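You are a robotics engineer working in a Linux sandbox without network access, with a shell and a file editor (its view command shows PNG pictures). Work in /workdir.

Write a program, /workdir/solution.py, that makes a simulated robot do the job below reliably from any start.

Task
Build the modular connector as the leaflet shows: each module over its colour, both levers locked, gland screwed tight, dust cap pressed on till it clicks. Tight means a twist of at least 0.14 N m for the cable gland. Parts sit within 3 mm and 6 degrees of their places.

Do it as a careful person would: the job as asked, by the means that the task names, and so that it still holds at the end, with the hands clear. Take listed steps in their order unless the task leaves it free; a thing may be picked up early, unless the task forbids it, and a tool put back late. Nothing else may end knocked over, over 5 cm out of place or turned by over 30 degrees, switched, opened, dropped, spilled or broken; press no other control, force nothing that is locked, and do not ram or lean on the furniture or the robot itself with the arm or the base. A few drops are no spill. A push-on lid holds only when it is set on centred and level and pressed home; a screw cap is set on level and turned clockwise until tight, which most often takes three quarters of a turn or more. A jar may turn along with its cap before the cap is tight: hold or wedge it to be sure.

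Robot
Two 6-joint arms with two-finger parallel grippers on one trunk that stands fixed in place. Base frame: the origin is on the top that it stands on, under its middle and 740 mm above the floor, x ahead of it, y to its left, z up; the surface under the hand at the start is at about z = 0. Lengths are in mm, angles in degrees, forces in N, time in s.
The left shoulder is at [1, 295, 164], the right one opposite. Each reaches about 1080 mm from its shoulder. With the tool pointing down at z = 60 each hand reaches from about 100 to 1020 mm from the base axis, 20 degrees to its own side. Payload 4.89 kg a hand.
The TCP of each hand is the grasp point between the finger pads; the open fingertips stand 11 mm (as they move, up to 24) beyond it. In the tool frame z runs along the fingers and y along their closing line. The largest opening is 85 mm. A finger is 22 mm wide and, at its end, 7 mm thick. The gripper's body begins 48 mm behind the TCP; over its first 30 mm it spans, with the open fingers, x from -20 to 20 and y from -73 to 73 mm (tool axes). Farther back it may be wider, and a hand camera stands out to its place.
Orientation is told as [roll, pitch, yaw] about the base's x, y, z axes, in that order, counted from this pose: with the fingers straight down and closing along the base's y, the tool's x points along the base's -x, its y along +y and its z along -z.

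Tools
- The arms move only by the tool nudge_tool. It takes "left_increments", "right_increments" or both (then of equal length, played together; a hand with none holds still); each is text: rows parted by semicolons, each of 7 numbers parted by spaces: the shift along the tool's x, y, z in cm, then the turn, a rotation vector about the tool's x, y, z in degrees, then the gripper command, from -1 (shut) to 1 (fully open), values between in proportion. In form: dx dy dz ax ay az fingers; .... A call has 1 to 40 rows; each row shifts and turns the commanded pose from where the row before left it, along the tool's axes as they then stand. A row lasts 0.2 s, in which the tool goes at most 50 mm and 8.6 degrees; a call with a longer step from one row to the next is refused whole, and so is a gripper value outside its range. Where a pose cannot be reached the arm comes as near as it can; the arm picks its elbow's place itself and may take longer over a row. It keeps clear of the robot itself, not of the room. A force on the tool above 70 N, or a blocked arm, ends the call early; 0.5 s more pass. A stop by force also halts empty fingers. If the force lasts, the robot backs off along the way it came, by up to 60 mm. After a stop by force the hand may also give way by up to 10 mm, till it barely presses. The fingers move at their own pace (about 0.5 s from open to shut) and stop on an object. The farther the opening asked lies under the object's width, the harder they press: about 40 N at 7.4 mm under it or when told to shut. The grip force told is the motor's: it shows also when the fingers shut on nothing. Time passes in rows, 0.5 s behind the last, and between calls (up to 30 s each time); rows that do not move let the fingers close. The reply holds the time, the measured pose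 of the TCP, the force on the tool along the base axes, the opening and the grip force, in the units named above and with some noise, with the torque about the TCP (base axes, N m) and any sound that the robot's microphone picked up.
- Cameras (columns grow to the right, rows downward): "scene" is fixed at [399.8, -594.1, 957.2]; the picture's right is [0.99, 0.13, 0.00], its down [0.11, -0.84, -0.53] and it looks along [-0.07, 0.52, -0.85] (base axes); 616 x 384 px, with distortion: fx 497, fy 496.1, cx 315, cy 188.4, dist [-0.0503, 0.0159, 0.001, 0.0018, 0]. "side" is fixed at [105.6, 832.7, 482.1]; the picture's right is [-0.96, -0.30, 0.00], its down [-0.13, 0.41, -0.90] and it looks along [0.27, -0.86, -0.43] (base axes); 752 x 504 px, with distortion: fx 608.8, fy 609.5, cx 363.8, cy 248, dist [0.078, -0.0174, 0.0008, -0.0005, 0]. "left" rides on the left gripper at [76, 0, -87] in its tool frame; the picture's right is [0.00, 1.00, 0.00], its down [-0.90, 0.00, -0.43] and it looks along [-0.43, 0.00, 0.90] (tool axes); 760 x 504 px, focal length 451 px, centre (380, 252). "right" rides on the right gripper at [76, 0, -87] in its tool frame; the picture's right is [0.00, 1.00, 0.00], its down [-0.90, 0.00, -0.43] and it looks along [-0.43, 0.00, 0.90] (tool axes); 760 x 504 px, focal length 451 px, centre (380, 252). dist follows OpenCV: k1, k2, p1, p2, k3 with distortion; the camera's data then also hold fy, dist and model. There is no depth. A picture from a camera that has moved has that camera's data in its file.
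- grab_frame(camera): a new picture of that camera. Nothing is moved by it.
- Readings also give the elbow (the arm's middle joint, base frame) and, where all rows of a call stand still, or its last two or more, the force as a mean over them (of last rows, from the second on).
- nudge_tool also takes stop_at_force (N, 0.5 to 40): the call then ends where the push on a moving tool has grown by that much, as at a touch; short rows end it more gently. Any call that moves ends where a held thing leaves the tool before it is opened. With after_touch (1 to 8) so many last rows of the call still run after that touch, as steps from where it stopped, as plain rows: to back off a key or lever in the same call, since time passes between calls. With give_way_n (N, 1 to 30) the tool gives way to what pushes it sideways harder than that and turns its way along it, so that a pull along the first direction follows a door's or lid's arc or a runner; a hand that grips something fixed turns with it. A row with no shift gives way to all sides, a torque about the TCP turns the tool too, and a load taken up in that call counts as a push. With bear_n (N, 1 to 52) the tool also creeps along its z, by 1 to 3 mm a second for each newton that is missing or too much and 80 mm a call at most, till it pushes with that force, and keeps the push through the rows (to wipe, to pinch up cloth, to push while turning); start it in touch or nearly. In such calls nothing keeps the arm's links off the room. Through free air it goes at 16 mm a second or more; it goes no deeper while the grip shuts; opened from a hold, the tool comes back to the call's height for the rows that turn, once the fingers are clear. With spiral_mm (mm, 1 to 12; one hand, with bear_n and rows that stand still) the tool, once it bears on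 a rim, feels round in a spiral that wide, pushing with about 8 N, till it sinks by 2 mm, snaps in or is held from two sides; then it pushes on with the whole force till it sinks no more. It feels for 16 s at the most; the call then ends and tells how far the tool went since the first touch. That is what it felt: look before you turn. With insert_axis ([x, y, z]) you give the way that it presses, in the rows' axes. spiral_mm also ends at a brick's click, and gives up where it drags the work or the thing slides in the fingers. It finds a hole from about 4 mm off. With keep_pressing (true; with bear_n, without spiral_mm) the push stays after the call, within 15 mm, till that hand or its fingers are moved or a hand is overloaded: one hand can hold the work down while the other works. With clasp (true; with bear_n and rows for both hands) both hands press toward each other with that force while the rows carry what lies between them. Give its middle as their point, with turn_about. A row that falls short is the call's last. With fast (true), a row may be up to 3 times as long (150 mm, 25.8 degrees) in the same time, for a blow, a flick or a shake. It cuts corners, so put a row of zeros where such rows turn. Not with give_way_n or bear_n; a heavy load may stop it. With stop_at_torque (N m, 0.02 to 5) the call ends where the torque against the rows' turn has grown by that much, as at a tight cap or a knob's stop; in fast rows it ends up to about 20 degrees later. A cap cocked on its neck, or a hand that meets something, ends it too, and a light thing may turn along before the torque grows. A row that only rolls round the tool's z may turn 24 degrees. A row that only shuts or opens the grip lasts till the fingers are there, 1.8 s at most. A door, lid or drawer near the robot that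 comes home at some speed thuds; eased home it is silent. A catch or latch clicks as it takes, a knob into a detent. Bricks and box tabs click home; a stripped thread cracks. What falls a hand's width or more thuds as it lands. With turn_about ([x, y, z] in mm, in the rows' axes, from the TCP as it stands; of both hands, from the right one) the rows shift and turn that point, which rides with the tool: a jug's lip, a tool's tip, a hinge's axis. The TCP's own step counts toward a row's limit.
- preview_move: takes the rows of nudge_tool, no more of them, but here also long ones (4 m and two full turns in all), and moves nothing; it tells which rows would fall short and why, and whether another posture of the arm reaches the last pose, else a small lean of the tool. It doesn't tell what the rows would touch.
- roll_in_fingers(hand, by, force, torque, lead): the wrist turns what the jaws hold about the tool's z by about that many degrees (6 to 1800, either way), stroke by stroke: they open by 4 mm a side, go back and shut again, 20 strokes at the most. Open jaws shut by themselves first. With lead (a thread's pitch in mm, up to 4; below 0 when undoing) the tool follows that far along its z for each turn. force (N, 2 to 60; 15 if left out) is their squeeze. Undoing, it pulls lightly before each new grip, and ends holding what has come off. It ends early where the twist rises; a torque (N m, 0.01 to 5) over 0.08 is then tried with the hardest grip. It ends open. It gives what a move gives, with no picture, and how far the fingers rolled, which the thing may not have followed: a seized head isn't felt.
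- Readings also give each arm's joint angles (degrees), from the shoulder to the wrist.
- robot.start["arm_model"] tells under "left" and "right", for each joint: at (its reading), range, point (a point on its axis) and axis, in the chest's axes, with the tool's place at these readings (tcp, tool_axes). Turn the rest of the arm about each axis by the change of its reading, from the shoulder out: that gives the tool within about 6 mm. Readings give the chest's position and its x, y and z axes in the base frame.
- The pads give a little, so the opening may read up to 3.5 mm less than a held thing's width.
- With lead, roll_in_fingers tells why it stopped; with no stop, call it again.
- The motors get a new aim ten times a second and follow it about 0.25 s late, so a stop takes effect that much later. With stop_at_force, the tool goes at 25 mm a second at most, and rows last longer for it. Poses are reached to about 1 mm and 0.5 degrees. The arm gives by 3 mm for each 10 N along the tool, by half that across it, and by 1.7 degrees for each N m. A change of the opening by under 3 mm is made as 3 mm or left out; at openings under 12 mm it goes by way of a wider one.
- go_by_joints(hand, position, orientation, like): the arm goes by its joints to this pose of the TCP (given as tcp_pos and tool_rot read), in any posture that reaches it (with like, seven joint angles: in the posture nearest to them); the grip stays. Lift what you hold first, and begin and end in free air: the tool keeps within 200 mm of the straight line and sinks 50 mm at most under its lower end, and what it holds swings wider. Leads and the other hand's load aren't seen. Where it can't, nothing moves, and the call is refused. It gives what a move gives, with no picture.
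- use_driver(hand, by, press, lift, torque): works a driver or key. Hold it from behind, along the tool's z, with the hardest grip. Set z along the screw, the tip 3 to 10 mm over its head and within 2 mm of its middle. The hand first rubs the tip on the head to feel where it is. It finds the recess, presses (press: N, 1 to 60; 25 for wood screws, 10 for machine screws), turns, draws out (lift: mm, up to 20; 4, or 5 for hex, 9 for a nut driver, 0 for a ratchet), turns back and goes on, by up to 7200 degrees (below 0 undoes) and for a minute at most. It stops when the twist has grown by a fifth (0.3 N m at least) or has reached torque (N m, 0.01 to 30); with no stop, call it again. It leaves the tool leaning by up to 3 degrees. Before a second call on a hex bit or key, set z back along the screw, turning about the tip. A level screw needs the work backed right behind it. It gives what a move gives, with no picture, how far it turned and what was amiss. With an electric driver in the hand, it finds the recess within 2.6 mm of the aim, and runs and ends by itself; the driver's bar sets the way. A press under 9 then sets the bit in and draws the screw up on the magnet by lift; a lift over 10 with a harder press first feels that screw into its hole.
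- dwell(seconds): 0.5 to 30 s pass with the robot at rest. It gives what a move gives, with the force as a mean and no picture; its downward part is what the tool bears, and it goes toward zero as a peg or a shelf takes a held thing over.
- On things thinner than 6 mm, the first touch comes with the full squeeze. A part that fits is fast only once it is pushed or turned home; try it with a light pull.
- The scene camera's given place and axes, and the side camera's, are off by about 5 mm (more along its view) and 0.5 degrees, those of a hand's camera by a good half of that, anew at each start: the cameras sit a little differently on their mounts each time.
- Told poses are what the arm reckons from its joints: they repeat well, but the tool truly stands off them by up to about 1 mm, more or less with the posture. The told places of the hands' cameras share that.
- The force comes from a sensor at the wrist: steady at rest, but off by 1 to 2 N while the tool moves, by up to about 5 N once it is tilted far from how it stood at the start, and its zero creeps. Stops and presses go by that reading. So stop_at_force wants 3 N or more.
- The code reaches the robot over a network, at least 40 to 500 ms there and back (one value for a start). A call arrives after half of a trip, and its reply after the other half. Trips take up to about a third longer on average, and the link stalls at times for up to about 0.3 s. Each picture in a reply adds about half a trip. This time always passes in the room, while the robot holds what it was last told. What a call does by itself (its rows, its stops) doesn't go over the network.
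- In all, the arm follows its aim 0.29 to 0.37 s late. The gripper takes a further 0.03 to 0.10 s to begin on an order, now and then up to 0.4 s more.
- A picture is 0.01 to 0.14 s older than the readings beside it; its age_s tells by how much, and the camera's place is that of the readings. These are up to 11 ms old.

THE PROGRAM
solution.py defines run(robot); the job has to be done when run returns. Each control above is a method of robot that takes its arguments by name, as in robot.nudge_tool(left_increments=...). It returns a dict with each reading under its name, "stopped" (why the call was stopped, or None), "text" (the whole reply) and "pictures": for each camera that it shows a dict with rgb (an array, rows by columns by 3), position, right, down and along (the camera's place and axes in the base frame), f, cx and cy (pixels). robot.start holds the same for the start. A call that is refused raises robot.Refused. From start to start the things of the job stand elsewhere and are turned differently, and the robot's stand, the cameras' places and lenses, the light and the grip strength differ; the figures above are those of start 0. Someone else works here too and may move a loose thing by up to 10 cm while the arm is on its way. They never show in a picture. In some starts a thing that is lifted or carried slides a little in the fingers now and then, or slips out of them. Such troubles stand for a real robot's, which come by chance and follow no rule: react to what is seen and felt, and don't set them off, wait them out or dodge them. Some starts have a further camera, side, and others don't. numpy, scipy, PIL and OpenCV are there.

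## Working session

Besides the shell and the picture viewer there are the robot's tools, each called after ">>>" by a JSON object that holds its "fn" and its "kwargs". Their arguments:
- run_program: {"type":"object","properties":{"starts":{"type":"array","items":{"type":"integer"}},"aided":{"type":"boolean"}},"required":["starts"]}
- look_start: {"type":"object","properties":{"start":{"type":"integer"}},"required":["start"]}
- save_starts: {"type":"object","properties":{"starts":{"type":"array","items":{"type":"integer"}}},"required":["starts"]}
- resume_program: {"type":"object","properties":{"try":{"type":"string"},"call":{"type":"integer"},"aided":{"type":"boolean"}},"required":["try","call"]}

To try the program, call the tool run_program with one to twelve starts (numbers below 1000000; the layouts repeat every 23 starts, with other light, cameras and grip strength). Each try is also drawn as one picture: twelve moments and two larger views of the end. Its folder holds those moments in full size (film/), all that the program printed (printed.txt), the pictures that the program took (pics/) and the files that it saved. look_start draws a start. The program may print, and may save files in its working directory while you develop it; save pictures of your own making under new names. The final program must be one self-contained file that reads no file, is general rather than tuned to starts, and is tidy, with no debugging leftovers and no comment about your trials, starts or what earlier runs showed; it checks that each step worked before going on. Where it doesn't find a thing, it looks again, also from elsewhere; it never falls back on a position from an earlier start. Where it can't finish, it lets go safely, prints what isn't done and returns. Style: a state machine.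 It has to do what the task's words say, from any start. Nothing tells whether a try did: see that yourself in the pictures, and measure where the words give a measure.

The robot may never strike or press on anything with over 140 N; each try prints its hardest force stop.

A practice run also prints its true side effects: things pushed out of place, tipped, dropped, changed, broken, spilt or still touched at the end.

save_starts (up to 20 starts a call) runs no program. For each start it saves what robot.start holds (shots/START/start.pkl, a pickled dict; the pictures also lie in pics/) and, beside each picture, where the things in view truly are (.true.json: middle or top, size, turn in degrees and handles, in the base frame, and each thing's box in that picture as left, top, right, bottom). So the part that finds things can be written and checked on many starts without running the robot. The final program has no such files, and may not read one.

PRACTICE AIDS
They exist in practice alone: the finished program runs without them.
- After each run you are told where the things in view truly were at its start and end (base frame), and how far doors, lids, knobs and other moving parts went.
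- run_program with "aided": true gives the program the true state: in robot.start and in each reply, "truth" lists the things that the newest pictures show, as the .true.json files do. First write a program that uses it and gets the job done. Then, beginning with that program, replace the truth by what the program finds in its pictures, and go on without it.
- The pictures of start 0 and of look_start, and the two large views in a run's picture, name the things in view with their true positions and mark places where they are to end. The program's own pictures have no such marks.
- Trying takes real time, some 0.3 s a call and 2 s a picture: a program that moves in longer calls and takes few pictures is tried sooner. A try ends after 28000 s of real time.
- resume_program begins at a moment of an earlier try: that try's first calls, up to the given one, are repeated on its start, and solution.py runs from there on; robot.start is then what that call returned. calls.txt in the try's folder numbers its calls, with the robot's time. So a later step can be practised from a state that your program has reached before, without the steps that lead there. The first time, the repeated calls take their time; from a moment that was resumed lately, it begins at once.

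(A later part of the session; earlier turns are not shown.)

```bash
cd /workdir && cat src/e_job.py dev/hook.py
```

```text
# ---------------------------------------------------------------- the job

BENCH = (130, 560, -500, 500)
SURVEY_PLACES = ((420, -250), (290, -250), (290, 0), (420, 0), (420, 250), (290, 250))
HEADING = -47
CONVINCING = 0.55
ATTEMPTS = 8


class State(Enum):
    START = auto()
    STUDY_BASE = auto()
    FIND_PARTS = auto()
    NEXT = auto()
    LOCATE = auto()
    FETCH = auto()
    GRASP = auto()
    AIM = auto()
    INSERT = auto()
    RELEASE = auto()
    VERIFY = auto()
    LOCK_LEVER = auto()
    TIGHTEN = auto()
    PRESS_CAP = auto()
    INSPECT = auto()
    RECOVER = auto()
    GIVE_UP = auto()
    DONE = auto()


class Job:
    """Each state is the method of its name and returns the next state. A Setback leads to RECOVER."""

    def __init__(self, robot):
        self.robot = robot
        readings = dict(robot.start)
        self.left, self.right = Hand(robot, readings, "left"), Hand(robot, readings, "right")
        self.hand = self.right
        self.base = self.holder = self.gasket_rest = None
        self.heading = HEADING
        self.parts, self.seated, self.locked = [], [], []
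        self.part = self.view = self.hold = self.hold_as_seen = None
        self.overview = []
        self.attempts = 0
        self.trouble = ""

    def run(self):
        state = State.START
        while state is not State.DONE:
            try:
                state = getattr(self, state.name.lower())()
            except (Setback, self.robot.Refused) as setback:
                self.trouble = str(setback)
                state = State.DONE if state is State.GIVE_UP else State.GIVE_UP if state is State.RECOVER else State.RECOVER

    # ------------------------------------------------------------ what is known of the bench

    def has(self, shape):
        return any(part.shape is shape for part in self.seated)

    def assembly_solids(self):
        return np.concatenate([RIM.solids] + [part.seat @ part.shape.solids for part in self.seated])

    def assembly(self):
        """The base with what is on it, known by the edges that show best from above."""
        marks = [RIM.edges]
        for part in self.seated:
            edges = moved(part.shape.edges, part.seat)
            if part.shape in (FRAME, HOOD):
                marks = [edges]
            elif part.shape in MODULES.values():
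                marks.append(edges[edges[:, GROUP] == 1])
            elif part.shape is GLAND:
                marks.append(edges)
        return Shape(joined(*marks), self.assembly_solids())

    def obstacles(self, apart_from):
        boxes = [self.base @ box(200, 64, 0, 34)[None], self.base @ self.assembly_solids()]
        boxes += [part.pose @ part.shape.solids for part in self.parts
                  if part not in self.seated and part is not apart_from and part.pose is not None]
        if self.holder is not None and apart_from.shape not in (PIN, BUSH):
            boxes.append(self.holder @ box(104, 32, 0, 23)[None])
        if self.gasket_rest is not None and apart_from.shape is not GASKET:
            boxes.append(self.gasket_rest @ box(162, 52, -8, 6)[None])
        return np.concatenate(boxes)

    def clear(self, part, place, opening):
        """Whether the open gripper at that place keeps off the table and the other things."""
        lattice = np.array(list(product(np.linspace(-1, 1, 5), repeat=3)))
        points = np.vstack([carry(piece, lattice) for piece in place @ gripper_boxes(opening + 2)])
        return points[:, 2].min() > 0 and not any((abs(carry(into, points)) < 1).all(1).any()
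                                                  for into in inv(self.obstacles(part)))

    @property
    def height(self):
        """At this height the tool carries any part over everything on the bench."""
        return max([75] + [carry(solid, CUBE)[:, 2].max() for solid in self.assembly_solids()]) + 75

    def facing(self, place):
        """Of the two ways round in which a part may be taken, the one nearer to the base's."""
        return with_yaw(place, self.heading + wrap(yaw_of(place) - self.heading, 180))

    # ------------------------------------------------------------ looking

    def use(self, hand):
        other = self.left if hand is self.right else self.right
        if not other.parked:
            other.stand_by(self.height)
            if hand.parked:
                hand.stand_by(self.height)
            other.park()
        self.hand = hand

    def survey(self, shift=(0, 0)):
        self.overview = []
        for x, y in SURVEY_PLACES[::-self.hand.side]:
            place = tool(x + shift[0], y + shift[1], 270, 0, -20)
            if self.hand.route(place, 235):
                self.hand.travel(place, 235)
                self.overview.append(self.hand.look())

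    def spot(self, views, shape, area, foot=0.0):
        merit, place = find(views, shape, area, foot)[0]
        return self.facing(place) if merit > CONVINCING else None

    def seek(self, look_for):
        """Surveys the bench, from changing places, till look_for finds something in the views."""
        for shift in ((0, 0), (-40, 70), (40, -70)):
            self.survey(shift)
            place = look_for(self.overview, BENCH)
            if place is not None:
                return place
        raise Setback("it is nowhere to be seen")

    def spot_base(self, views, area):
        landmarks = [part for part in self.seated if part.shape.period and part.shape is not GASKET]
        shape, seat = (landmarks[-1].shape, landmarks[-1].seat) if landmarks else (BASE, pose())
        place = self.spot(views, shape, area, seat[2, 3])
        return None if place is None else place @ inv(seat)

    def spot_holder(self, views, area):
        """The holder, with its x toward the bush."""
        holder = self.spot(views, HOLDER, area)
        if holder is None:
            return None
        return max((holder, holder @ pose(rz=180)), key=lambda way: recognise(views, BUSH, way @ pose(20, 0, 6))[0])

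    def spot_part(self, part, views, area):
        if part.shape in (PIN, BUSH):
            self.holder = self.spot_holder(views, area) if self.holder is None else self.holder
            return None if self.holder is None else self.holder @ pose(20 if part.shape is BUSH else -20, 0, 6)
        place = self.spot(views, part.shape, area, part.foot)
        if place is not None and part.shape is GASKET:
            self.gasket_rest = place
        return place if place is None or part.shape.period else with_yaw(place, 0)

    def sight_part(self, part, view):
        """The exact place of a waiting part, if it is where it was last seen."""
        shape = part.shape
        if shape in (PIN, BUSH):
            on_holder = inv(pose(20 if shape is BUSH else -20, 0, 6))
            shape = Shape(grouped([moved(HOLDER.edges[HOLDER.edges[:, GROUP] == 1], on_holder)],
                                  [moved(BUSH.edges, on_holder @ pose(20, 0, 6))]),
                          on_holder @ np.concatenate([HOLDER.solids, pose(20, 0, 6) @ BUSH.solids]))
        sighting = sight([view], shape, part.pose, reaches=(9, 6, 4, 2.5, 2))
        return sighting.pose if sighting.found > CONVINCING and sighting.seen > 0.5 else None

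    def sight_base(self, view):
        """Renews the base's place; false if the view does not show it where it was."""
        sighting = max((sight([view], self.assembly(), self.base, (10, 10, 0, 0, 0, 1), reaches)
                        for reaches in ((6, 4, 2.5, 2), (20, 14, 9, 6, 4, 2.5, 2))), key=lambda sighting: sighting.found)
        if sighting.found < 0.45 or sighting.doubt > 0.4:
            return False
        self.base = sighting.pose
        return True

    def learn_camera(self, hand):
        """Views of the assembly from all sides tell how the camera really sits on the hand."""
        views, turn = [], 180 * (hand is self.right)
        for x, y, z, yaw in ((0, 0, 135, turn), (0, 60, 160, turn), (0, 0, 200, 90), (0, 0, 135, 90),
                             (0, 0, 135, turn - 180), (0, 0, 135, -90)):
            place = self.base @ tool(x, y, z, yaw)
            if hand.route(place, self.height):
                hand.travel(place, self.height)
                views.append(hand.look())
        sighting = calibrate(hand, views, self.assembly(), self.base)
        if len(views) < 3 or sighting.found < 0.7:
            hand.mount, hand.calibrated = CAMERA, False
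            raise Setback("the views of the base do not agree")
        self.base = sighting.pose

    def read_label(self):
        """The modules' colours along the side of the base that faces the camera, if the label is there."""
        self.hand.travel(self.base @ tool(0, -10, 110, 90, 20), self.height)
        view = self.hand.look()
        patches = [view.colours(carry(self.base, spots((x - 3, x, x + 3), [-25.2], 26))) for x in SLOTS]
        if not all(len(patch) for patch in patches):
            return None
        colours = np.array([np.median(patch, axis=0) for patch in patches]).clip(0)
        colours *= sum(MODULES["white"].colour) / colours.sum(1).max()
        agreement = np.array([likeness(colours, shape.colour) for shape in MODULES.values()]).T
        slots, choice = linear_sum_assignment(agreement, maximize=True)
        return [list(MODULES)[number] for number in choice] if np.median(agreement[slots, choice]) > 0.4 else None

    # ------------------------------------------------------------ states: getting ready

    def start(self):
        for hand in (self.left, self.right):
            hand.go(at_height(hand.pose, 400), tool(400, hand.side * 230, 400))
        self.left.park()
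        return State.STUDY_BASE

    def study_base(self):
        self.base = self.seek(self.spot_base)
        self.learn_camera(self.right)
        for _ in range(2):
            colours = self.read_label()
            if colours:
                self.parts = parts_in_order(colours)
                return State.FIND_PARTS
            self.base, self.heading = self.base @ pose(rz=180), self.heading + 180
        raise Setback("the colours on the base cannot be read")

    def find_parts(self):
        for part in self.parts:
            part.pose = self.spot_part(part, self.overview, BENCH)
        return State.NEXT

    def next(self):
        self.attempts = 0
        if self.has(HOOD) and len(self.locked) < 2:
            return State.LOCK_LEVER
        if len(self.seated) == len(self.parts):
            return State.INSPECT
        self.part = self.parts[len(self.seated)]
        return State.LOCATE

    # ------------------------------------------------------------ states: fitting one part

    def locate(self):
        part, hand = self.part, getattr(self, self.part.arm)
        self.use(hand)
        if not hand.calibrated:
            self.learn_camera(hand)
        if part.pose is None:
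            part.pose = self.seek(lambda views, area: self.spot_part(part, views, area))
        for turn in part.turns:
            place = part.pose @ part.grasp(turn)
            if self.clear(part, place, part.opening) and hand.route(at_height(place, self.height), self.height, place):
                self.hold = inv(part.grasp(turn))
                return State.GRASP
        return State.FETCH

    def take(self, width, opening):
        """Looks at the part from high and from near, and grips it as self.hold says. False if it has been moved."""
        part, hand = self.part, self.hand
        hand.opening = opening
        hand.travel(at_height(part.pose @ inv(self.hold), 150), self.height)
        for height in (150, None):
            if height is None:
                hand.go(pose(z=40) @ part.pose @ inv(self.hold), step=30)
            view = hand.look()
            place = self.sight_part(part, view)
            if place is None:
                part.pose = self.spot_part(part, [view], around(part.pose, 140))
                return False
            part.pose = place
        place = part.pose @ inv(self.hold)
        hand.settle(pose(z=32) @ place, [[0, 0, 32]], within=0.5)
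        if hand.lower(hand.pose[2, 3] - place[2, 3], force=8, step=6)["stopped"]:
            raise Setback("the fingers met something beside it")
        hand.grip(part.squeeze)
        if not part.squeeze and not -3.5 < hand.width - width < 5:
            raise Setback("the fingers missed it")
        self.hold = self.as_gripped(inv(hand.pose) @ part.pose)
        return True

    def as_gripped(self, hold):
        """The jaws bring a part to their middle and turn it square to them."""
        turn = wrap(yaw_of(DOWN @ hold), 90) if self.part.shape.period else 0
        hold = hold @ pose(rz=-turn)
        return pose(y=-carry(hold, [0, 0, self.part.tips + 5])[1]) @ hold

    def fetch(self):
        """Brings a part that cannot be gripped as its seat needs to a free place, by any grip that will do."""
        part = self.part
        widths = {turn: part.width for turn in part.turns}
        if part.shape in MODULES.values():
            widths.update({90: 16.3, -90: 16.3})
        for hand, lean, turn in product((self.hand, self.left if self.hand is self.right else self.right), (0, 20, 35, -20), widths):
            self.use(hand)
            grasp, opening = part.grasp(turn, lean, widths[turn]), widths[turn] + part.opening - part.width
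            place = part.pose @ grasp
            if self.clear(part, place, opening) and hand.route(at_height(place, self.height), self.height, place):
                self.hold = inv(grasp)
                if self.take(widths[turn], opening):
                    hand.lift(self.height - hand.pose[2, 3])
                    self.put_down()
                return State.LOCATE
        raise Setback("no hand can get at it")

    def put_down(self):
        part, hand = self.part, self.hand
        room = norm(carry(part.shape.solids[0], CUBE)[:, :2], axis=1).max() + 35 if len(part.shape.solids) else 110
        lattice = np.array(list(product(np.linspace(-1, 1, 9), np.linspace(-1, 1, 5), [0])))
        taken = np.vstack([carry(solid, lattice) for solid in self.obstacles(part)])[:, :2]
        places = [place for place in product(range(200, 441, 20), range(-240, 241, 20)) if norm(taken - place, axis=1).min() > room]
        for x, y in sorted(places, key=lambda place: norm(hand.pose[:2, 3] - place))[:20]:
            spot = pose(x, y, rz=yaw_of(self.base) if part.shape.period else 0)
            place = spot @ inv(self.hold)
            if hand.route(pose(z=15) @ place, self.height, place):
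                hand.travel(pose(z=15) @ place, self.height)
                hand.lower(20)
                hand.grip(hand.width + 14)
                hand.lift(50)
                part.pose, part.foot, self.hold_as_seen = spot, 0.0, None
                return
        raise Setback("there is no free place for it")

    def sight_held(self, view, hold, slack):
        shape = self.part.shape
        if shape is GASKET:
            shape = Shape(moved(shape.edges, np.diag([1, self.hand.width / self.part.width, 1, 1])), NOTHING)
        return sight([view], shape, view.tool @ hold, slack, (5, 3, 2))

    def follow_slide(self, view):
        """Corrects the hold by what the part has slid in the fingers since it was last seen there."""
        slack = (2, 0.3, 3, 0.3, 3, 0.3) if self.part.long else (0, 0, 3, 0, 0, 0)
        sightings = [self.sight_held(view, pose(z=slide) @ self.hold_as_seen, slack) for slide in (0, 3, 6, 9, 12)]
        best = max(sightings, key=lambda sighting: sighting.found)
        if self.hand.width < 3 or self.part.shape is GASKET and best.found < 0.4:
            raise Setback("it slipped out of the fingers")
        if best.found > CONVINCING:
            as_seen = inv(view.tool) @ best.pose
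            self.hold, self.hold_as_seen = as_seen @ inv(self.hold_as_seen) @ self.hold, as_seen

    def grasp(self):
        part, hand = self.part, self.hand
        if not self.take(part.width, part.opening):
            return State.LOCATE
        slack = (5, 1, 5, 1, 5, 1) if part.shape.period else (5, 1, 0.5, 0, 0, 0)
        self.hold_as_seen = inv(hand.pose) @ self.sight_held(hand.look(), self.hold, slack).pose
        hand.go(at_height(hand.pose, self.height), step=25)
        return State.AIM

    def seat_of_tool(self):
        """Where the tool is when the part that it holds sits in its place."""
        seat = self.base @ self.part.seat
        if self.part.shape in (GLAND, CAP):
            wound_up = 120 - self.hand.wrist_yaw(tool(*seat[:3, 3]))[1]
            seat = with_yaw(seat, wound_up - yaw_of(inv(self.hold)))
        return seat @ inv(self.hold)

    def aim(self):
        part, hand = self.part, self.hand
        if part.long:
            vantage = at_height(self.base @ pose(y=85) @ inv(self.base) @ self.seat_of_tool(), self.height)
        else:
            vantage = pose(z=60) @ self.seat_of_tool() @ pose(x=-30)
        hand.travel(vantage, self.height)
        view = hand.look()
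        self.follow_slide(view)
        if not self.sight_base(view.without(hand.pose @ self.hold @ part.shape.solids)):
            raise Setback("the base is not where it was")
        return State.INSERT

    def insert(self):
        part, hand = self.part, self.hand
        above = pose(z=part.hover) @ self.seat_of_tool()
        hand.go(at_height(above, max(hand.pose[2, 3], above[2, 3])), above, step=25)
        corners = spots((-60, 60) if part.long else [0], (-15, 15) if part.shape.period else [0], part.entry - part.hover)
        hand.settle(above, carry(self.hold, corners))
        if part.shape is GASKET:
            self.follow_slide(hand.look())
            hand.lower(self.gap() + part.tips - 1, force=4, step=2)
        else:
            hand.lower(part.hover + 4)
        if self.gap() > 1.5 and part.shape is not GASKET or hand.width < 3:
            self.follow_slide(hand.look())
        if self.gap() > 0.6 * part.entry:
            hand.go(at_height(hand.pose, above[2, 3]), step=15)
            self.count_attempt("it does not go in")
            return State.AIM
        return State.TIGHTEN if part.shape is GLAND else State.RELEASE

    def gap(self):
        """How high the held part stands over its seat."""
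        return (self.hand.pose @ self.hold)[2, 3] - self.part.seat[2, 3]

    def count_attempt(self, trouble):
        self.attempts += 1
        if self.attempts > 3:
            raise Setback(trouble)

    def release(self):
        part, hand = self.part, self.hand
        hand.grip(part.opening)
        self.hold_as_seen = None
        hand.lift(45, step=15)
        return State.PRESS_CAP if part.shape is CAP else State.VERIFY

    def verify(self):
        part, hand = self.part, self.hand
        hand.opening = 85
        hand.go(at_height(hand.pose, max(140, part.seat[2, 3] + 105)) @ pose(x=-15))
        view = hand.look()
        others = self.base @ self.assembly_solids()[1:]
        self.seated.append(part)
        self.sight_base(view)
        sight([view.without(others)], part.shape, self.base @ part.seat, (0.5, 0.5, 4, 1, 1, 1), (9, 6, 4, 2.5, 2))
        return State.NEXT

    # ------------------------------------------------------------ states: levers, gland and cap

    def lock_lever(self):
        end = -1 if -1 not in self.locked else 1
        on_left = (carry(self.base, [end, 0, 0]) - self.base[:3, 3])[1] > 0
        turner, holder = (self.left, self.right) if on_left else (self.right, self.left)
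        for hand in sorted((turner, holder), key=lambda hand: hand.parked):
            hand.stand_by(self.height)
        outward = 0 if end < 0 else 180

        def on_roller(angle):
            return self.base @ tool(*roller(end, angle), outward, 15) @ pose(z=6 - fingertip(ROLLER + 3))

        turner.opening = 80
        turner.travel(on_roller(LEVER_OPEN) @ pose(z=-150), self.height)
        if not self.sight_base(turner.look()):
            raise Setback("the base is not where it was")

        holder.opening = 0
        on_hood = self.base @ tool(end * 36, 0, 100, outward + 180, 12) @ pose(z=-fingertip(0))
        holder.travel(on_hood @ pose(z=-12), self.height)
        holder.go(on_hood @ pose(z=6), step=3, stop_at_force=5)
        holder.send(holder.rows([holder.pose] * 6, 45, 8), bear_n=40, keep_pressing=True)

        turner.go(on_roller(LEVER_OPEN) @ pose(z=-50), step=30)
        if turner.go(on_roller(LEVER_OPEN), step=6, stop_at_force=10)["stopped"]:
            raise Setback("the fingers met something beside the lever")
        turner.grip(0)
        last = LEVER_OPEN
        for angle in (10, 20, 26, 32, 38, 44, 48, 52, 54):
            reply = turner.go(*map(on_roller, np.linspace(last, angle, 5)[1:]), start=on_roller(last), stop_at_force=30)
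            last = angle
            if reply["stopped"] or angle > 46 and norm(turner.read("ft_force")) > 20:
                break
        turner.go(on_roller(LEVER_LOCKED), start=on_roller(last))
        turner.grip(80)
        holder.go(holder.pose @ pose(z=-60), step=15)
        holder.opening = 85
        holder.stand_by(self.height)
        turner.go(turner.pose @ pose(z=-110), step=25)
        turner.look()
        self.locked.append(end)
        return State.NEXT

    def tighten(self):
        hand = self.hand
        first = hand.pose
        rest, turn = [0, 0, 0, 0, 0, 0, -1], [0, 0, 0, 0, 0, 10, -1]
        for _ in range(10):
            reply = hand.send([rest] * 3 + [turn] * 24 + [rest] * 2, bear_n=20, stop_at_torque=0.25)
            if reply["stopped"] or abs(hand.read("wrist_torque")[2]) > 0.25:
                hand.send([rest] * 4, bear_n=20)
                break
            hand.grip(48)
            hand.go(at_height(first, hand.pose[2, 3] + 0.5), turn=23)
            hand.grip(0)
        self.part.seat = pose(z=89)
        return State.RELEASE

    def press_cap(self):
        hand = self.hand
        hand.grip(0)
        top = self.base[2, 3] + 143 + fingertip(0)
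        hand.go(at_height(hand.pose, top + 8), step=15)
        hand.lower(14)
        for force in (20, 30, 40, 50):
            reply = hand.send(hand.rows([hand.pose] * 6, 45, 8), bear_n=force)
            if "snap" in str(reply.get("heard")):
                break
        hand.lift(30, step=15)
        self.part.seat = pose(z=127)
        return State.VERIFY

    # ------------------------------------------------------------ states: the end

    def inspect(self):
        self.hand.stand_by(self.height)
        print("The connector is built.")
        return State.DONE

    def recover(self):
        self.attempts += 1
        self.hand.look()
        if self.hand.width < 3 or self.part.shape is GASKET:
            self.hand.opening = 85
            self.hand.go(at_height(self.hand.pose, 220))
            self.hand.look()
            self.survey()
        return State.GIVE_UP

    def give_up(self):
        print("Not done:", self.part and self.part.name, self.trouble)
        return State.DONE


def run(robot):
    Job(robot).run()


# ======== development log
import pickle as _pk, traceback as _tb
np.set_printoptions(precision=2,suppress=True,linewidth=200)
_D=dict(n=0,pic=0,truth={},clock=0,job=None)
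def _log(*a): print(*a,file=open('log.txt','a'))
def _p6(P): return np.r_[P[:3,3],Rotation.from_matrix(P[:3,:3]).as_euler('xyz',degrees=True)]
class _R:
    def __init__(s,r): s._r=r; s.start=r.start; s.Refused=r.Refused
    def __getattr__(s,k):
        f=getattr(s._r,k)
        def g(**a):
            r=f(**a); _D['n']+=1; _D['clock']=r.get('clock',_D['clock'])
            for t in r.get('truth') or []: _D['truth'][t['name']]=t
            if k=='grab_frame': _D['last']=r.get('truth')
            if k not in('grab_frame','preview_move'):
                h='left' if 'left_increments' in a or a.get('hand')=='left' else 'right'; o={x:y for x,y in a.items() if 'incr' not in x}
                ex={x:y for x,y in r.items() if not(x.startswith(('left_','right_','chest')) or 'joints allow' in x or 'stopped in' in x or 'stops so far' in x or x in('text','clock','truth','pictures','stopped'))}
                _log('     .',_D['n'],r['clock'],h[0],*(str(r[h+'_'+x]).replace(' ','') for x in('tcp_pos','tool_rot','ft_force')),'T',r[h+'_wrist_torque'][2],'w',r[h+'_gripper_width'],r[h+'_grip_force'],o or '',('STOP '+r['stopped'][:75]) if r['stopped'] else '',('EXTRA '+str(ex)[:300]) if ex else '')
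            return r
        return g
_NM={'gasket':'profile gasket','hood':'connector hood',**{c+' module':n+' module' for n,c in zip('power pin air signal control earth'.split(),MODULES)}}
_vi=View.__init__
def _view(s,picture,hand):
    _vi(s,picture,hand); _D['pic']+=1; s.n=_D['pic']; J=_D['job']
    p=dict(picture); p['png']=cv2.imencode('.jpg',p.pop('rgb')[...,::-1],[cv2.IMWRITE_JPEG_QUALITY,97,cv2.IMWRITE_JPEG_SAMPLING_FACTOR,0x111111])[1]
    _pk.dump(dict(n=s.n,call=_D['n'],tag=_D.get('state'),hand=hand.name,pic=p,tool=hand.pose,width=hand.width,truth=_D.get('last'),mount=hand.mount,base=J.base,hold=J.hold,part=J.part and J.part.name,ppose=J.part and J.part.pose,seated=len(J.seated)),open('v.pkl','ab'))
    t=[t for t in _D.get('last') or [] if J.part and t['name']==_NM.get(J.part.name,J.part.name)]
    _log('   pic',s.n,'call',_D['n'],*(('truth',t[0]['centre'],t[0]['yaw'],'tilt',t[0]['tilt'],'in tool',carry(inv(hand.pose),t[0]['centre']).round(1)) if t else ()))
View.__init__=_view
_sight=sight
def sight(views,shape,guess,*a,**k):
    s=_sight(views,shape,guess,*a,**k); f=_tb.extract_stack(limit=2)[0].name
    if f!='recognise' and(f!='sight_held' or s.found>.5): _log('   ',f,'#%d'%views[0].n,'d',_p6(inv(guess)@s.pose),'at',_p6(s.pose)[[0,1,2,5]],'seen/found/doubt',np.array([s.seen,s.found,s.doubt]))
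    return s
_find=find
def find(*a,**k):
    r=_find(*a,**k); _log('    find',[(round(float(m),2),_p6(p)[[0,1,5]].round().tolist()) for m,p in r[:2]]); return r
_cal=calibrate
def calibrate(hand,views,*a):
    s=_cal(hand,views,*a); _log('    calibrate',len(views),_p6(inv(CAMERA)@hand.mount),np.array([s.seen,s.found])); return s
def _wrap(name):
    f=getattr(Job,name)
    def g(s):
        _D['state']=name+':'+(s.part.name if s.part else ''); _log('STATE',_D['state'],'call',_D['n'],'t',_D['clock'])
        try: return f(s)
        except Exception as e: _log('SETBACK',_D['state'],repr(e)[:300]); raise
    setattr(Job,name,g)
for _s in State:
    if _s is not State.DONE: _wrap(_s.name.lower())
def run(robot):
    _D['job']=J=Job(_R(robot)); J.run(); _log('END',_D['clock'],_D['n'],_D['pic'])
```

```bash
cd /workdir && cat tmp/ed.py tmp/lg.py tmp/sm.py tmp/sv.py tmp/off.py dev/x1.py; ls runs | tail -30; ls runs/030_start47 runs/030_start47/film | head -60
```

```text
def sub(f,a,b):
    f={'a':'src/a_geometry.py','b':'src/b_vision.py','c':'src/c_parts.py','d':'src/d_hand.py','e':'src/e_job.py','h':'dev/hook.py'}.get(f,f)
    s=open(f).read(); assert s.count(a)==1,(f,s.count(a),a); open(f,'w').write(s.replace(a,b))
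def between(f,a,b,new):
    f={'a':'src/a_geometry.py','b':'src/b_vision.py','c':'src/c_parts.py','d':'src/d_hand.py','e':'src/e_job.py','h':'dev/hook.py'}.get(f,f)
    s=open(f).read(); i=s.index(a); j=s.index(b,i) if b else len(s); open(f,'w').write(s[:i]+new+s[j:])
# usage: lg.py run from_pattern to_pattern [a|v]   compact log view
import sys,re,glob
d=glob.glob(f'/workdir/runs/*{sys.argv[1]}*')[-1]; L=open(d+'/log.txt').read().splitlines()
mode=sys.argv[4] if len(sys.argv)>4 else ''
a=next(i for i,l in enumerate(L) if re.search(sys.argv[2],l)); b=next((i for i,l in enumerate(L) if i>a and re.search(sys.argv[3],l)),len(L))
for i in range(a,b):
    l=L[i]; mv=l.startswith('     .')
    if mv and mode!='a' and not(('STOP' in l or 'EXTRA' in l or '{' in l or '{' in L[min(i+1,len(L)-1)]) and mode!='v'): continue
    if mode!='a' and (l.startswith('STATE') and not re.search('locate|recover|fetch|lever|tighten|press|inspect',l) or l.startswith('   pic') and ('truth' not in l or mode!='t')): continue
    l=l.replace('seen/found/doubt','').replace("'stop_at_force'",'f').replace('stopped in row','row'); l=re.sub(r'\((right|left) hand\).*?(EXTRA|$)',r'\2',l)
    l=re.sub(r'(?<=[\[ ])-?0\. ',' 0 ',l); l=re.sub(r'\.0\b','',l); print(re.sub(r' +',' ',l).replace('[ ','[').replace(' ]',']')[:220])
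# usage: sm.py runprefix : base moves, slides, jams and setbacks
exec(open('/workdir/tmp/off.py').read()); import re
for d in sorted(glob.glob(f'/workdir/runs/{sys.argv[1]}*')):
    R=recs(d); out=[]; last=None
    for n,r in R.items():
        t=[t for t in r['truth'] or [] if t['name']=='base housing']
        if t:
            b=np.r_[t[0]['centre'][:2],t[0]['yaw']]
            if last is not None and abs(b-last).max()>1.5: out.append(f"#{n} {r['tag'][:14]} base{(b-last).astype(int).tolist()}".replace(', ',','))
            if last is None or abs(b-last).max()>1.5: last=b
    L=open(d+'/log.txt').read().splitlines(); st=[l.split(' call')[0][6:] for l in L if l.startswith('STATE')]
    from collections import Counter
    out+=[f'{k} x{c}' for k,c in Counter(st).items() if c>1 and k.startswith(('insert','grasp')) or k.startswith('fetch')]
    h={}
    for n,r in R.items():
        if r['tag'].startswith('grasp') and r['hold'] is not None: h[r['part']]=r['hold'][2,3]
        elif r['tag'].startswith('verify') and r['hold'][2,3]-h[r['part']]>1.5: out.append(f"slide {r['part']} {r['hold'][2,3]-h[r['part']]:.1f}")
    out+=[l[8:90] for l in L if l.startswith('SETBACK')]
    print(d.split('/')[-1],'; '.join(out))
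# usage: sv.py cols width run:n,n-m,tag ...
exec(open('/workdir/tmp/off.py').read())
ims=[]
for a in sys.argv[3:]:
    d,sel=a.split(':',1); R=recs(d)
    for s in sel.split(','):
        if s[0].isdigit(): ns=range(int(s.split('-')[0]),int(s.split('-')[-1])+1)
        else: ns=[n for n,r in R.items() if s in r['tag']]
        ims+=[label(cv2.imdecode(R[n]['pic']['png'],1),f"{d} #{n} {R[n]['tag']}") for n in ns if n in R]
w=int(sys.argv[2]); tile(ims,int(sys.argv[1]),size=(w,w*504//760))
import sys,glob,time; sys.path.insert(0,'/workdir/tmp')
from views import load,tile
for f in sorted(glob.glob('/workdir/src/[abc]_*.py')): exec(open(f).read())
np.set_printoptions(precision=2,suppress=True,linewidth=190)
DIRS=sorted(glob.glob('/workdir/runs/023_start*'))
class H: pass
def views(d):
    hands={n:H() for n in('left','right')}; out=[]
    for h in hands.values(): h.mount=CAMERA.copy(); h.calibrated=False
    for v in load(d):
        h=hands[v['hand']]; h.pose=v['tool']; h.width=v['width']; w=View(v['pic'],h); w.tag=v['tag']; w.truth={t['name']:t for t in v['truth']}; out.append(w)
    return out,hands
SH={'base housing':BASE,'module frame':FRAME,'profile gasket':GASKET,'connector hood':HOOD,'cable gland':GLAND,'dust cap':CAP,'guide bush':BUSH,
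    **{n+' module':MODULES[c] for n,c in zip('power pin air signal control earth'.split(),MODULES)}}
def tp(t): return pose(*t['centre'][:2],t['foot_top_z'][0],rz=t['yaw'])
def xyr(P): return np.array([P[0,3],P[1,3],yaw_of(P)])
def p6(P): return np.r_[P[:3,3],rotvec(P)]
def draw(v,shape,P,im=None,k=1,crop=None):
    im=cv2.resize(v.image[...,::-1].clip(0,255).astype(np.uint8),None,fx=k,fy=k,interpolation=cv2.INTER_CUBIC) if im is None else im
    pl=inv(v.camera)@P; e=moved(shape.edges,pl); ok=(-(e[:,POINT]*e[:,OUTWARD]).sum(1)*e[:,SIDE]>=0)&v.shows(e[:,POINT],pl@shape.solids)
    for p in v.pixels(e[ok,POINT]): cv2.circle(im,tuple(np.round(((p+.5)*k-.5)*16).astype(int)),16,(255,0,255),-1,cv2.LINE_AA,4)
    if crop:
        c=((v.pixels(e[:,POINT]).mean(0)+.5)*k); im=cv2.getRectSubPix(im,crop,tuple(map(float,np.round(c)+.5)))
    return im
import pickle
def recs(d):
    d=glob.glob(f'/workdir/runs/*{d}*')[-1] if not d.startswith('/') else d
    f=open(d+'/v.pkl','rb'); out={}
    while True:
        try: r=pickle.load(f)
        except EOFError: return out
        out[r['n']]=r
def mkview(r):
    h=H(); h.mount=r['mount']; h.pose=r['tool']; h.width=r['width']; h.calibrated=True; h.name=r['hand']
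    v=View({**r['pic'],'rgb':cv2.imdecode(r['pic']['png'],1)[...,::-1]},h); v.r=r; v.truth={t['name']:t for t in r['truth'] or []}; return v
def label(im,t): cv2.putText(im,t,(4,20),0,.65,(0,255,255),2); return im
np.set_printoptions(precision=1,suppress=True)
def run(robot):
    R=dict(robot.start); h=Hand(robot,R,'left'); h.opening=0
    def rep(tag,r=None):
        print(tag,r['clock'],h.read('tcp_pos'),h.read('ft_force'),h.width,r['text'][-420:] if 'sp' in tag else r['stopped'],file=open('log.txt','a'))
    P=h.pose
    for tag,k in(('push15',dict(bear_n=15)),('spiral',dict(bear_n=8,spiral_mm=2))):
        r=h.send(h.rows([h.pose]*10,45,8),**k); rep(tag,r); h.lift(30); r=h.go(pose(z=20)@P); r=h.lower(40); rep('again',r)
    for dx,dy in((1.2,0),(0,1.5),(-1.2,-1.2)):
        h.lift(30); h.go(pose(z=25)@P@pose(dx,dy)); r=h.lower(45); rep(f'off {dx} {dy}',r)
        r=h.send(h.rows([h.pose]*3,45,8),bear_n=8,spiral_mm=2.5); rep('S',r)
023_start24
023_start27
023_start29
023_start30
023_start32
023_start37
023_start40
023_start41
023_start43
023_start44
024_start24
025_start24
025_start27
025_start29
026_start24
026_start27
026_start29
026_start46
027_start46
028_start46
029_start46
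030_start47
030_start48
030_start49
030_start50
030_start51
030_start52
030_start53
030_start54
031_start50
runs/030_start47:
calls.txt
film
film.png
log.txt
pics
printed.txt
solution.py
v.pkl

runs/030_start47/film:
00_0s.png
01_23s.png
02_76s.png
03_98s.png
04_123s.png
05_154s.png
06_220s.png
07_278s.png
08_349s.png
09_432s.png
10_594s.png
11_676s.png
```

View /workdir/start0/pics/000_scene.png

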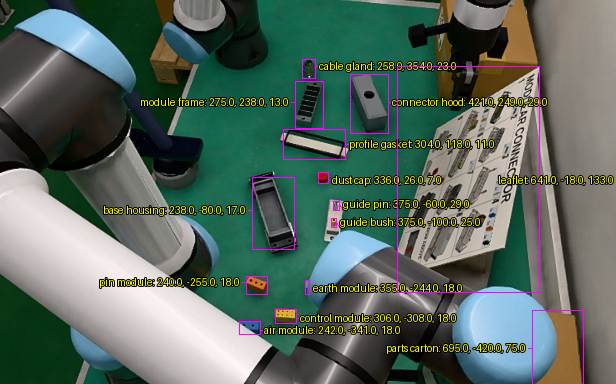

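```bash
cd /workdir && python3 tmp/lg.py 030_start49 'STATE locate:cable' 'END' a | cut -c1-200; cat dev/e14.py dev/e15.py
```

```text
STATE locate:cable gland call 423 t 502.2
 . 425 503.6 l [349.8,230.2,259.9] [-0.2,0,-20.2] [0,-0.3,-0.6] T 0.01 w 85.3 0.1 
 . 426 506.7 l [226.9,104.9,619.9] [0.4,-0.4,-39.5] [-0.3,0.4,-0.1] T 0.01 w 85.3 0 
STATE grasp:cable gland call 427 t 506.7
 . 429 510.5 r [307.9,307,152.6] [0.1,-0.3,90.1] [-0.6,0.8,0.2] T 0 w 50.4 0 
 pic 82 call 430 truth [309, 307, 23] -95 tilt 0 in tool [0.7 -1.3 129.6]
 sight_part #82 d [1.01 -0.19 0 0 0 0] at [309.51 306.71 0 0] [1. 1. 0.12]
 . 431 511.8 r [309.4,306.8,81.4] [-0.1,0.2,90.1] [-0.3,0.7,0.4] T 0.02 w 50.4 0 
 pic 83 call 432 truth [309, 307, 23] -95 tilt 0 in tool [-0.4 0.5 58.4]
 sight_part #83 d [-0.39 0.29 0 0 0 0] at [309.13 307. 0 0] [1. 1. 0.09]
 . 433 513 r [309.3,306.5,73] [0.2,-0.3,89.7] [-0.6,0.5,0] T 0.01 w 50.4 0.1 
 . 434 514.9 r [309.6,307.1,41.5] [0.2,-0.3,89.7] [-0.4,0.7,0.4] T 0 w 50 0.2 {f: 8} 
 . 435 516.2 r [309.5,307,41.7] [0.2,-0.2,89.7] [-0.9,0.2,0.8] T -0.01 w 32 28.2 
 pic 84 call 436 truth [310, 307, 23] -95 tilt 0 in tool [0.1 -0.6 18.7]
 sight_held #84 d [-0.27 -0.11 0 0 0 0] at [309.17 306.9 0 0] [1. 1. 0.44]
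 . 437 518.2 r [308.4,307.1,167.9] [0.2,-0.2,89.7] [-0.3,0.2,-1.2] T -0.02 w 32 27.6 
STATE aim:cable gland call 437 t 518.2
 . 439 521.1 r [205.3,-56.2,195.1] [0.1,-0.1,164.6] [-0.8,0.7,-0.7] T -0.02 w 32 27.8 
 pic 85 call 440 truth [206, -56, 177] -20 tilt 0 in tool [0.7 -0.4 18.1]
 sight_held #85 d [0 0 0.02 0 0 0] at [205.4 -56.5 153.41 74.9] [1. 1. 0.]
 <genexpr> #85 d [2.74 1.06 0 0 0 0.2] at [234.04 -66.18 0 -81.08] [1. 0.88 0.06]
 <genexpr> #85 d [2.74 1.06 0 0 0 0.2] at [234.04 -66.18 0 -81.08] [1. 0.88 0.06]
STATE insert:cable gland call 440 t 521.1
 . 441 522.7 r [234.3,-65.7,153.8] [0.4,0,164] [-0.8,0.4,-0.7] T -0.01 w 32 27.8 
 . 442 523.8 r [234.2,-66.2,153.9] [-0.1,-0.3,164.4] [-0.4,0.9,-0.5] T 0 w 32 27.9 
 . 443 524.8 r [234.3,-66.1,154.3] [0,-0.3,164.1] [-0.6,0.3,-0.9] T 0.01 w 32 28 
 . 444 525.9 r [233.9,-66.2,153.4] [0,-0.2,164.1] [-0.9,0.6,-0.6] T 0.01 w 32 27.8 
 . 445 528.2 r [233.5,-66,135.1] [0,-0.2,164.1] [0,0.1,1] T 0.01 w 32 27.8 {f: 5} STOP row 8 
STATE tighten:cable gland call 445 t 528.2
 . 446 534.6 r [234.3,-66,133.2] [-0.1,0,-75.9] [-1.3,-0.5,18.7] T 0.03 w 32 27.3 {'bear_n': 20, 'stop_at_torque': 0.25} 
 . 447 536.9 r [234.3,-66,133.3] [-0.2,0,-75.9] [-0.5,1.3,0.3] T 0 w 47.9 0 
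 . 448 539.8 r [232.5,-66.3,125.4] [0.2,-0.4,164.3] [-0.8,0.1,0.2] T -0.02 w 47.9 0 
 . 449 541.6 r [232.3,-66.1,125.7] [0.1,-0.4,164.2] [0.5,0.9,-0.1] T -0.01 w 34.6 28 
 . 450 548 r [233.7,-66,123.8] [-0.2,-0.2,-75.8] [-0.6,-3.5,19.1] T 0.03 w 34.6 28 {'bear_n': 20, 'stop_at_torque': 0.25} 
 . 451 549.7 r [233.7,-66,123.9] [-0.3,-0.1,-75.8] [-1.1,0.9,0] T 0 w 47.9 0.1 
 . 452 553.1 r [232.9,-66.2,119.2] [0,-0.1,164] [0.2,0.7,8.6] T -0.1 w 47.9 0.7 
 . 453 554.6 r [233.3,-65.5,121.1] [-0.1,0.1,164.4] [0.5,0.6,13.4] T -0.05 w 34.6 28.1 
 . 454 556.3 r [233.4,-65.5,121.3] [0,0,154] [-0.4,1.4,2] T -0.02 w 34.6 27.4 {'bear_n': 20, 'stop_at_torque': 0.25} STOP row 6 
 . 455 557.7 r [233.6,-65.3,121.1] [0,0,153.9] [-3.1,-2.1,19.2] T 0.02 w 34.6 27.7 {'bear_n': 20} 
STATE release:cable gland call 455 t 557.7
 . 456 559.4 r [233.5,-65.3,121.2] [0,0,153.9] [-0.6,1,-0.3] T -0.02 w 50.4 0 
 . 457 560.7 r [233.2,-65.6,159.2] [-0.1,0,153.9] [-0.7,0.1,-0.1] T -0.02 w 50.4 0.1 
STATE verify:cable gland call 457 t 560.7
 . 458 562.1 r [219.3,-58.8,193.9] [0,0,153.9] [-0.3,0.6,0.2] T 0 w 85.3 0 
 pic 86 call 459 truth [233, -65, 115] -149 tilt 0 in tool [15. -0.5 78.9]
 <genexpr> #86 d [-1.73 -1.46 0 0 0 2.6] at [232.32 -64.7 0 -78.47] [0.89 0.78 0.07]
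 <genexpr> #86 d [-1.73 -1.46 0 0 0 2.6] at [232.32 -64.69 0 -78.47] [0.89 0.8 0.07]
 verify #86 d [-0.03 -0.07 2.31 0.16 -0.06 0] at [232.25 -64.68 91.31 -78.47] [1. 1. 0.46]
STATE next:cable gland call 459 t 562.1
STATE locate:dust cap call 459 t 562.1
STATE grasp:dust cap call 460 t 562.1
 . 462 565.2 r [451.8,-45.1,149.8] [0,0,89.8] [-0.8,1.3,0.2] T 0.01 w 45.4 0.1 
 pic 87 call 463 truth [453, -46, 7] -53 tilt 0 in tool [0.9 -1.2 142.8]
 sight_part #87 d [0.7 -0.83 0 0 0 0] at [452.58 -45.87 0 0] [1. 0.94 0.14]
 . 464 566.6 r [453.5,-46.5,66] [0,0,89.8] [-0.7,0.7,0.5] T 0.01 w 45.4 0.2 
 pic 88 call 465 truth [453, -46, 7] -53 tilt 0 in tool [-0.5 0.5 59.]
 sight_part #88 d [-0.01 -0.05 0 0 0 0] at [452.57 -45.91 0 0] [1. 0.87 0.11]
 . 466 567.8 r [452.6,-45.7,59.1] [-0.2,-0.2,90.2] [-0.5,0.1,0.1] T 0 w 45.4 0 
 . 467 569.7 r [452.7,-45.6,25.5] [-0.2,-0.2,90.2] [-0.5,0.8,0.4] T 0.01 w 45.4 0.1 {f: 8} 
 . 468 571 r [452.3,-45.8,25.3] [-0.2,-0.3,90.2] [-0.6,1,0.5] T 0.02 w 23.8 28.2 
 pic 89 call 469 truth [453, -46, 7] -53 tilt 0 in tool [0.3 -0.6 18.3]
 sight_held #89 d [-0.07 0.4 -0.03 0 0 0] at [452.29 -45.51 -0.03 0] [0.93 0.56 0.36]
 . 470 573.3 r [452.9,-45.3,210.7] [-0.2,-0.2,90.2] [-0.3,0.5,0.2] T -0.04 w 23.8 27.3 
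STATE aim:dust cap call 470 t 573.3
 . 472 576.2 r [203.6,-56.7,213.7] [0,-0.2,164.4] [-0.3,0.7,0.2] T -0.01 w 23.8 27.8 
 pic 90 call 473 truth [204, -57, 196] 21 tilt 0 in tool [0.5 0.2 17.7]
 sight_held #90 d [0 0 -0.05 0 0 0] at [203.34 -56.73 188.32 74.2] [0.9 0.64 0]
 sight_held #90 d [0 0 2.93 0 0 0] at [203.33 -56.71 188.29 74.2] [0.9 0.64 0]
 <genexpr> #90 d [-0.04 0.16 0 0 0 0.02] at [232.47 -64.62 0 -78.46] [0.91 0.8 0.07]
 <genexpr> #90 d [-0.04 0.16 0 0 0 0.02] at [232.47 -64.62 0 -78.46] [0.91 0.8 0.07]
STATE insert:dust cap call 473 t 576.2
 . 474 577.9 r [232,-64.9,173.4] [-0.4,-0.6,164.4] [-0.7,0.8,0.3] T 0.01 w 23.8 27.8 
 . 475 579 r [232.5,-64.5,173.3] [0,-0.3,164.6] [-1,0.6,0.4] T -0.01 w 23.8 28.5 
 . 476 581.3 r [232.6,-64.3,153.3] [0,-0.3,164.6] [-0.4,0.9,0.9] T 0.01 w 23.8 27.7 {f: 5} STOP row 8 
STATE release:dust cap call 476 t 581.3
 . 477 582.6 r [232.6,-64.3,153.3] [0,-0.3,164.6] [-0.4,1.4,0.2] T 0.01 w 44.6 0.1 
 . 478 583.8 r [232.2,-64.7,197.8] [0,-0.3,164.6] [0,0.9,0] T -0.01 w 44.6 0.1 
STATE press_cap:dust cap call 478 t 583.8
 . 479 585.1 r [232.2,-64.7,197.6] [0,-0.3,164.6] [-0.1,1,-0.3] T -0.01 w 0 22.7 
 . 480 586.1 r [232.3,-64.6,175.6] [0,-0.3,164.6] [-0.9,1.1,0.5] T 0.02 w 0 22.3 
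 . 481 587.6 r [232.5,-64.6,169.4] [0,-0.3,164.6] [-0.6,0.7,1.3] T 0.01 w 0 18 {f: 5} STOP row 5 
 . 482 589.5 r [232.9,-64.1,167.8] [0.1,-0.1,164.6] [-2.8,-4.5,19.7] T 0.01 w 0 18.3 {'bear_n': 20} EXTRA {'heard': 'snap'}
 . 483 590.5 r [232.3,-64.6,191.2] [0,-0.3,164.6] [-1.1,0.7,0.2] T 0 w 0 22.7 
STATE verify:dust cap call 483 t 590.5
 . 484 591.9 r [217.5,-60.6,231.3] [0.1,-0.5,164.6] [-0.6,1.1,-0.5] T -0.01 w 85.3 0 
 pic 91 call 485 truth [233, -64, 137] 21 tilt 0 in tool [16.7 -1. 94.2]
 <genexpr> #91 d [-0.41 0.29 0 0 0 0.06] at [232.67 -64.16 0 -78.4] [0.72 0.92 0.08]
 <genexpr> #91 d [-0.41 0.29 0 0 0 0.06] at [232.67 -64.16 0 -78.4] [0.72 0.92 0.08]
 verify #91 d [-0.05 -0.11 2.78 0.03 -0.01 0] at [232.56 -64.14 129.78 -78.4] [1. 0.92 0.39]
STATE next:dust cap call 485 t 591.9
STATE inspect:dust cap call 485 t 591.9
 . 487 596.8 r [350.8,-229.9,261.1] [0,-0.5,20.1] [-0.3,0.4,0.3] T -0.01 w 85.3 0.1 
def run(robot):
    x=X(robot); L,R=x.L,x.R; H=R
    H.g=(48-42.7)/42.5
    for i in range(3):
        r=x.upd(robot.roll_in_fingers(hand='right',by=720,force=30,torque=.3,lead=1.5)); H.show('roll'); log(r['text'].split('chest axes')[1]); H.sync(); H.g=(r['right_gripper_width']-42.7)/42.5
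        H.look(f'r{i+1}'); tr(x,'cable gland','connector hood','base housing')
        if r['fingers rolled']<700: break
    H.grip(0); H.show('regrip')
    for i in range(8):
        r=H.send([[0,0,0,0,0,2,-1]]*1+[[0,0,0,0,0,0,-1]]*4); H.show(f'turn {i}')
        if abs(r['right_wrist_torque'][2])>.35: break
    H.look('r9'); tr(x,'cable gland','connector hood','base housing')
    H.grip(60); H.by([0,0,70]); H.sync()
    H.go(((330,20,210),down(0)))
    c=find(H,circ(24,14.5,-RED,32),(336,26,0),100,0,'cap'); c[2]=0
    G=down(0); zg=5+tip(24)
    H.go((at(c,0,0,zg+40),G,45)); H.exact(at(c,0,0,zg+20),G); H.by([0,0,-20],step=10); H.grip(0); H.show('gripped')
    H.by([0,0,170],step=20); H.show('lifted'); tr(x,'dust cap')
    g=np.array([*x.pose('cable gland')[:2],0]); G=down(27); H.go((at(g,0,0,215)+G@[-25,0,0],G),step=30)
    g=single(H.look('gl_on'),circ(13.5,135.5,GRN,32),g,(6,4,2,2)); log(g)
    H.go((at(g,0,0,zg+150),G)); H.exact(at(g,0,0,zg+145),G); H.look('c2')
    r=H.by([0,0,-25],step=3,stop_at_force=5); H.show(f'touch {zg}'); H.look('c3'); tr(x,'cable gland','dust cap')
    H.grip(45); H.by([0,0,20]); H.grip(0); H.by([0,0,-20],step=3,stop_at_force=5); H.show('top')
    for n in (10,15,20,25,30,40,48):
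        r=H.send([[0,0,0,0,0,0,-1]]*6,bear_n=n); H.show(f'press {n}')
    x.upd(robot.dwell(seconds=1)); H.show('after'); H.grip(0); H.show('zero rows')
    H.look('c4'); tr(x,'cable gland','dust cap')
    H.by([0,0,60]); H.show('up'); H.look('c5'); tr(x,'cable gland','dust cap')
def run(robot):
    x=X(robot); L,R=x.L,x.R; H=R
    H.g=(48-42.7)/42.5
    H.go((H.p+[0,0,4],down(46+90))); H.grip(0); H.show('grip')
    Z=[0,0,0,0,0,0,-1]
    r=H.send([Z]*3+[[0,0,0,0,0,10,-1]]*9+[Z]*3,bear_n=20,stop_at_torque=.2); H.show('turn')
    for i in range(40):
        r=H.send([[0,0,0,0,0,3,-1]]+[Z]*3,bear_n=20); H.show(f'turn {i}')
        if abs(r['right_wrist_torque'][2])>.2: H.look(); tr(x,'cable gland','base housing')
        if x.truth['base housing']['yaw']<-70: break
```

```bash
cd /workdir && ls runs | head -30; for d in runs/0[12]*; do if grep -q "roll_in_fingers" $d/calls.txt 2>/dev/null; then echo $d; fi; done; grep -l "^roll\|roll " runs/*/log.txt | head
```

```text
003_start0
004_start0
005_start0
006_start0
007_start0
008_start0
009_start0
010_start0
011_start0
012_start0
013_start0
014_start0
015_start0
016_start0
017_start0
018_start0
019_start0
020_start0
021_start0
022_start0
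022_start16
022_start3
023_start24
023_start27
023_start29
023_start30
023_start32
023_start37
023_start40
023_start41
runs/019_start0
runs/020_start0
runs/021_start0
runs/019_start0/log.txt
runs/020_start0/log.txt
```

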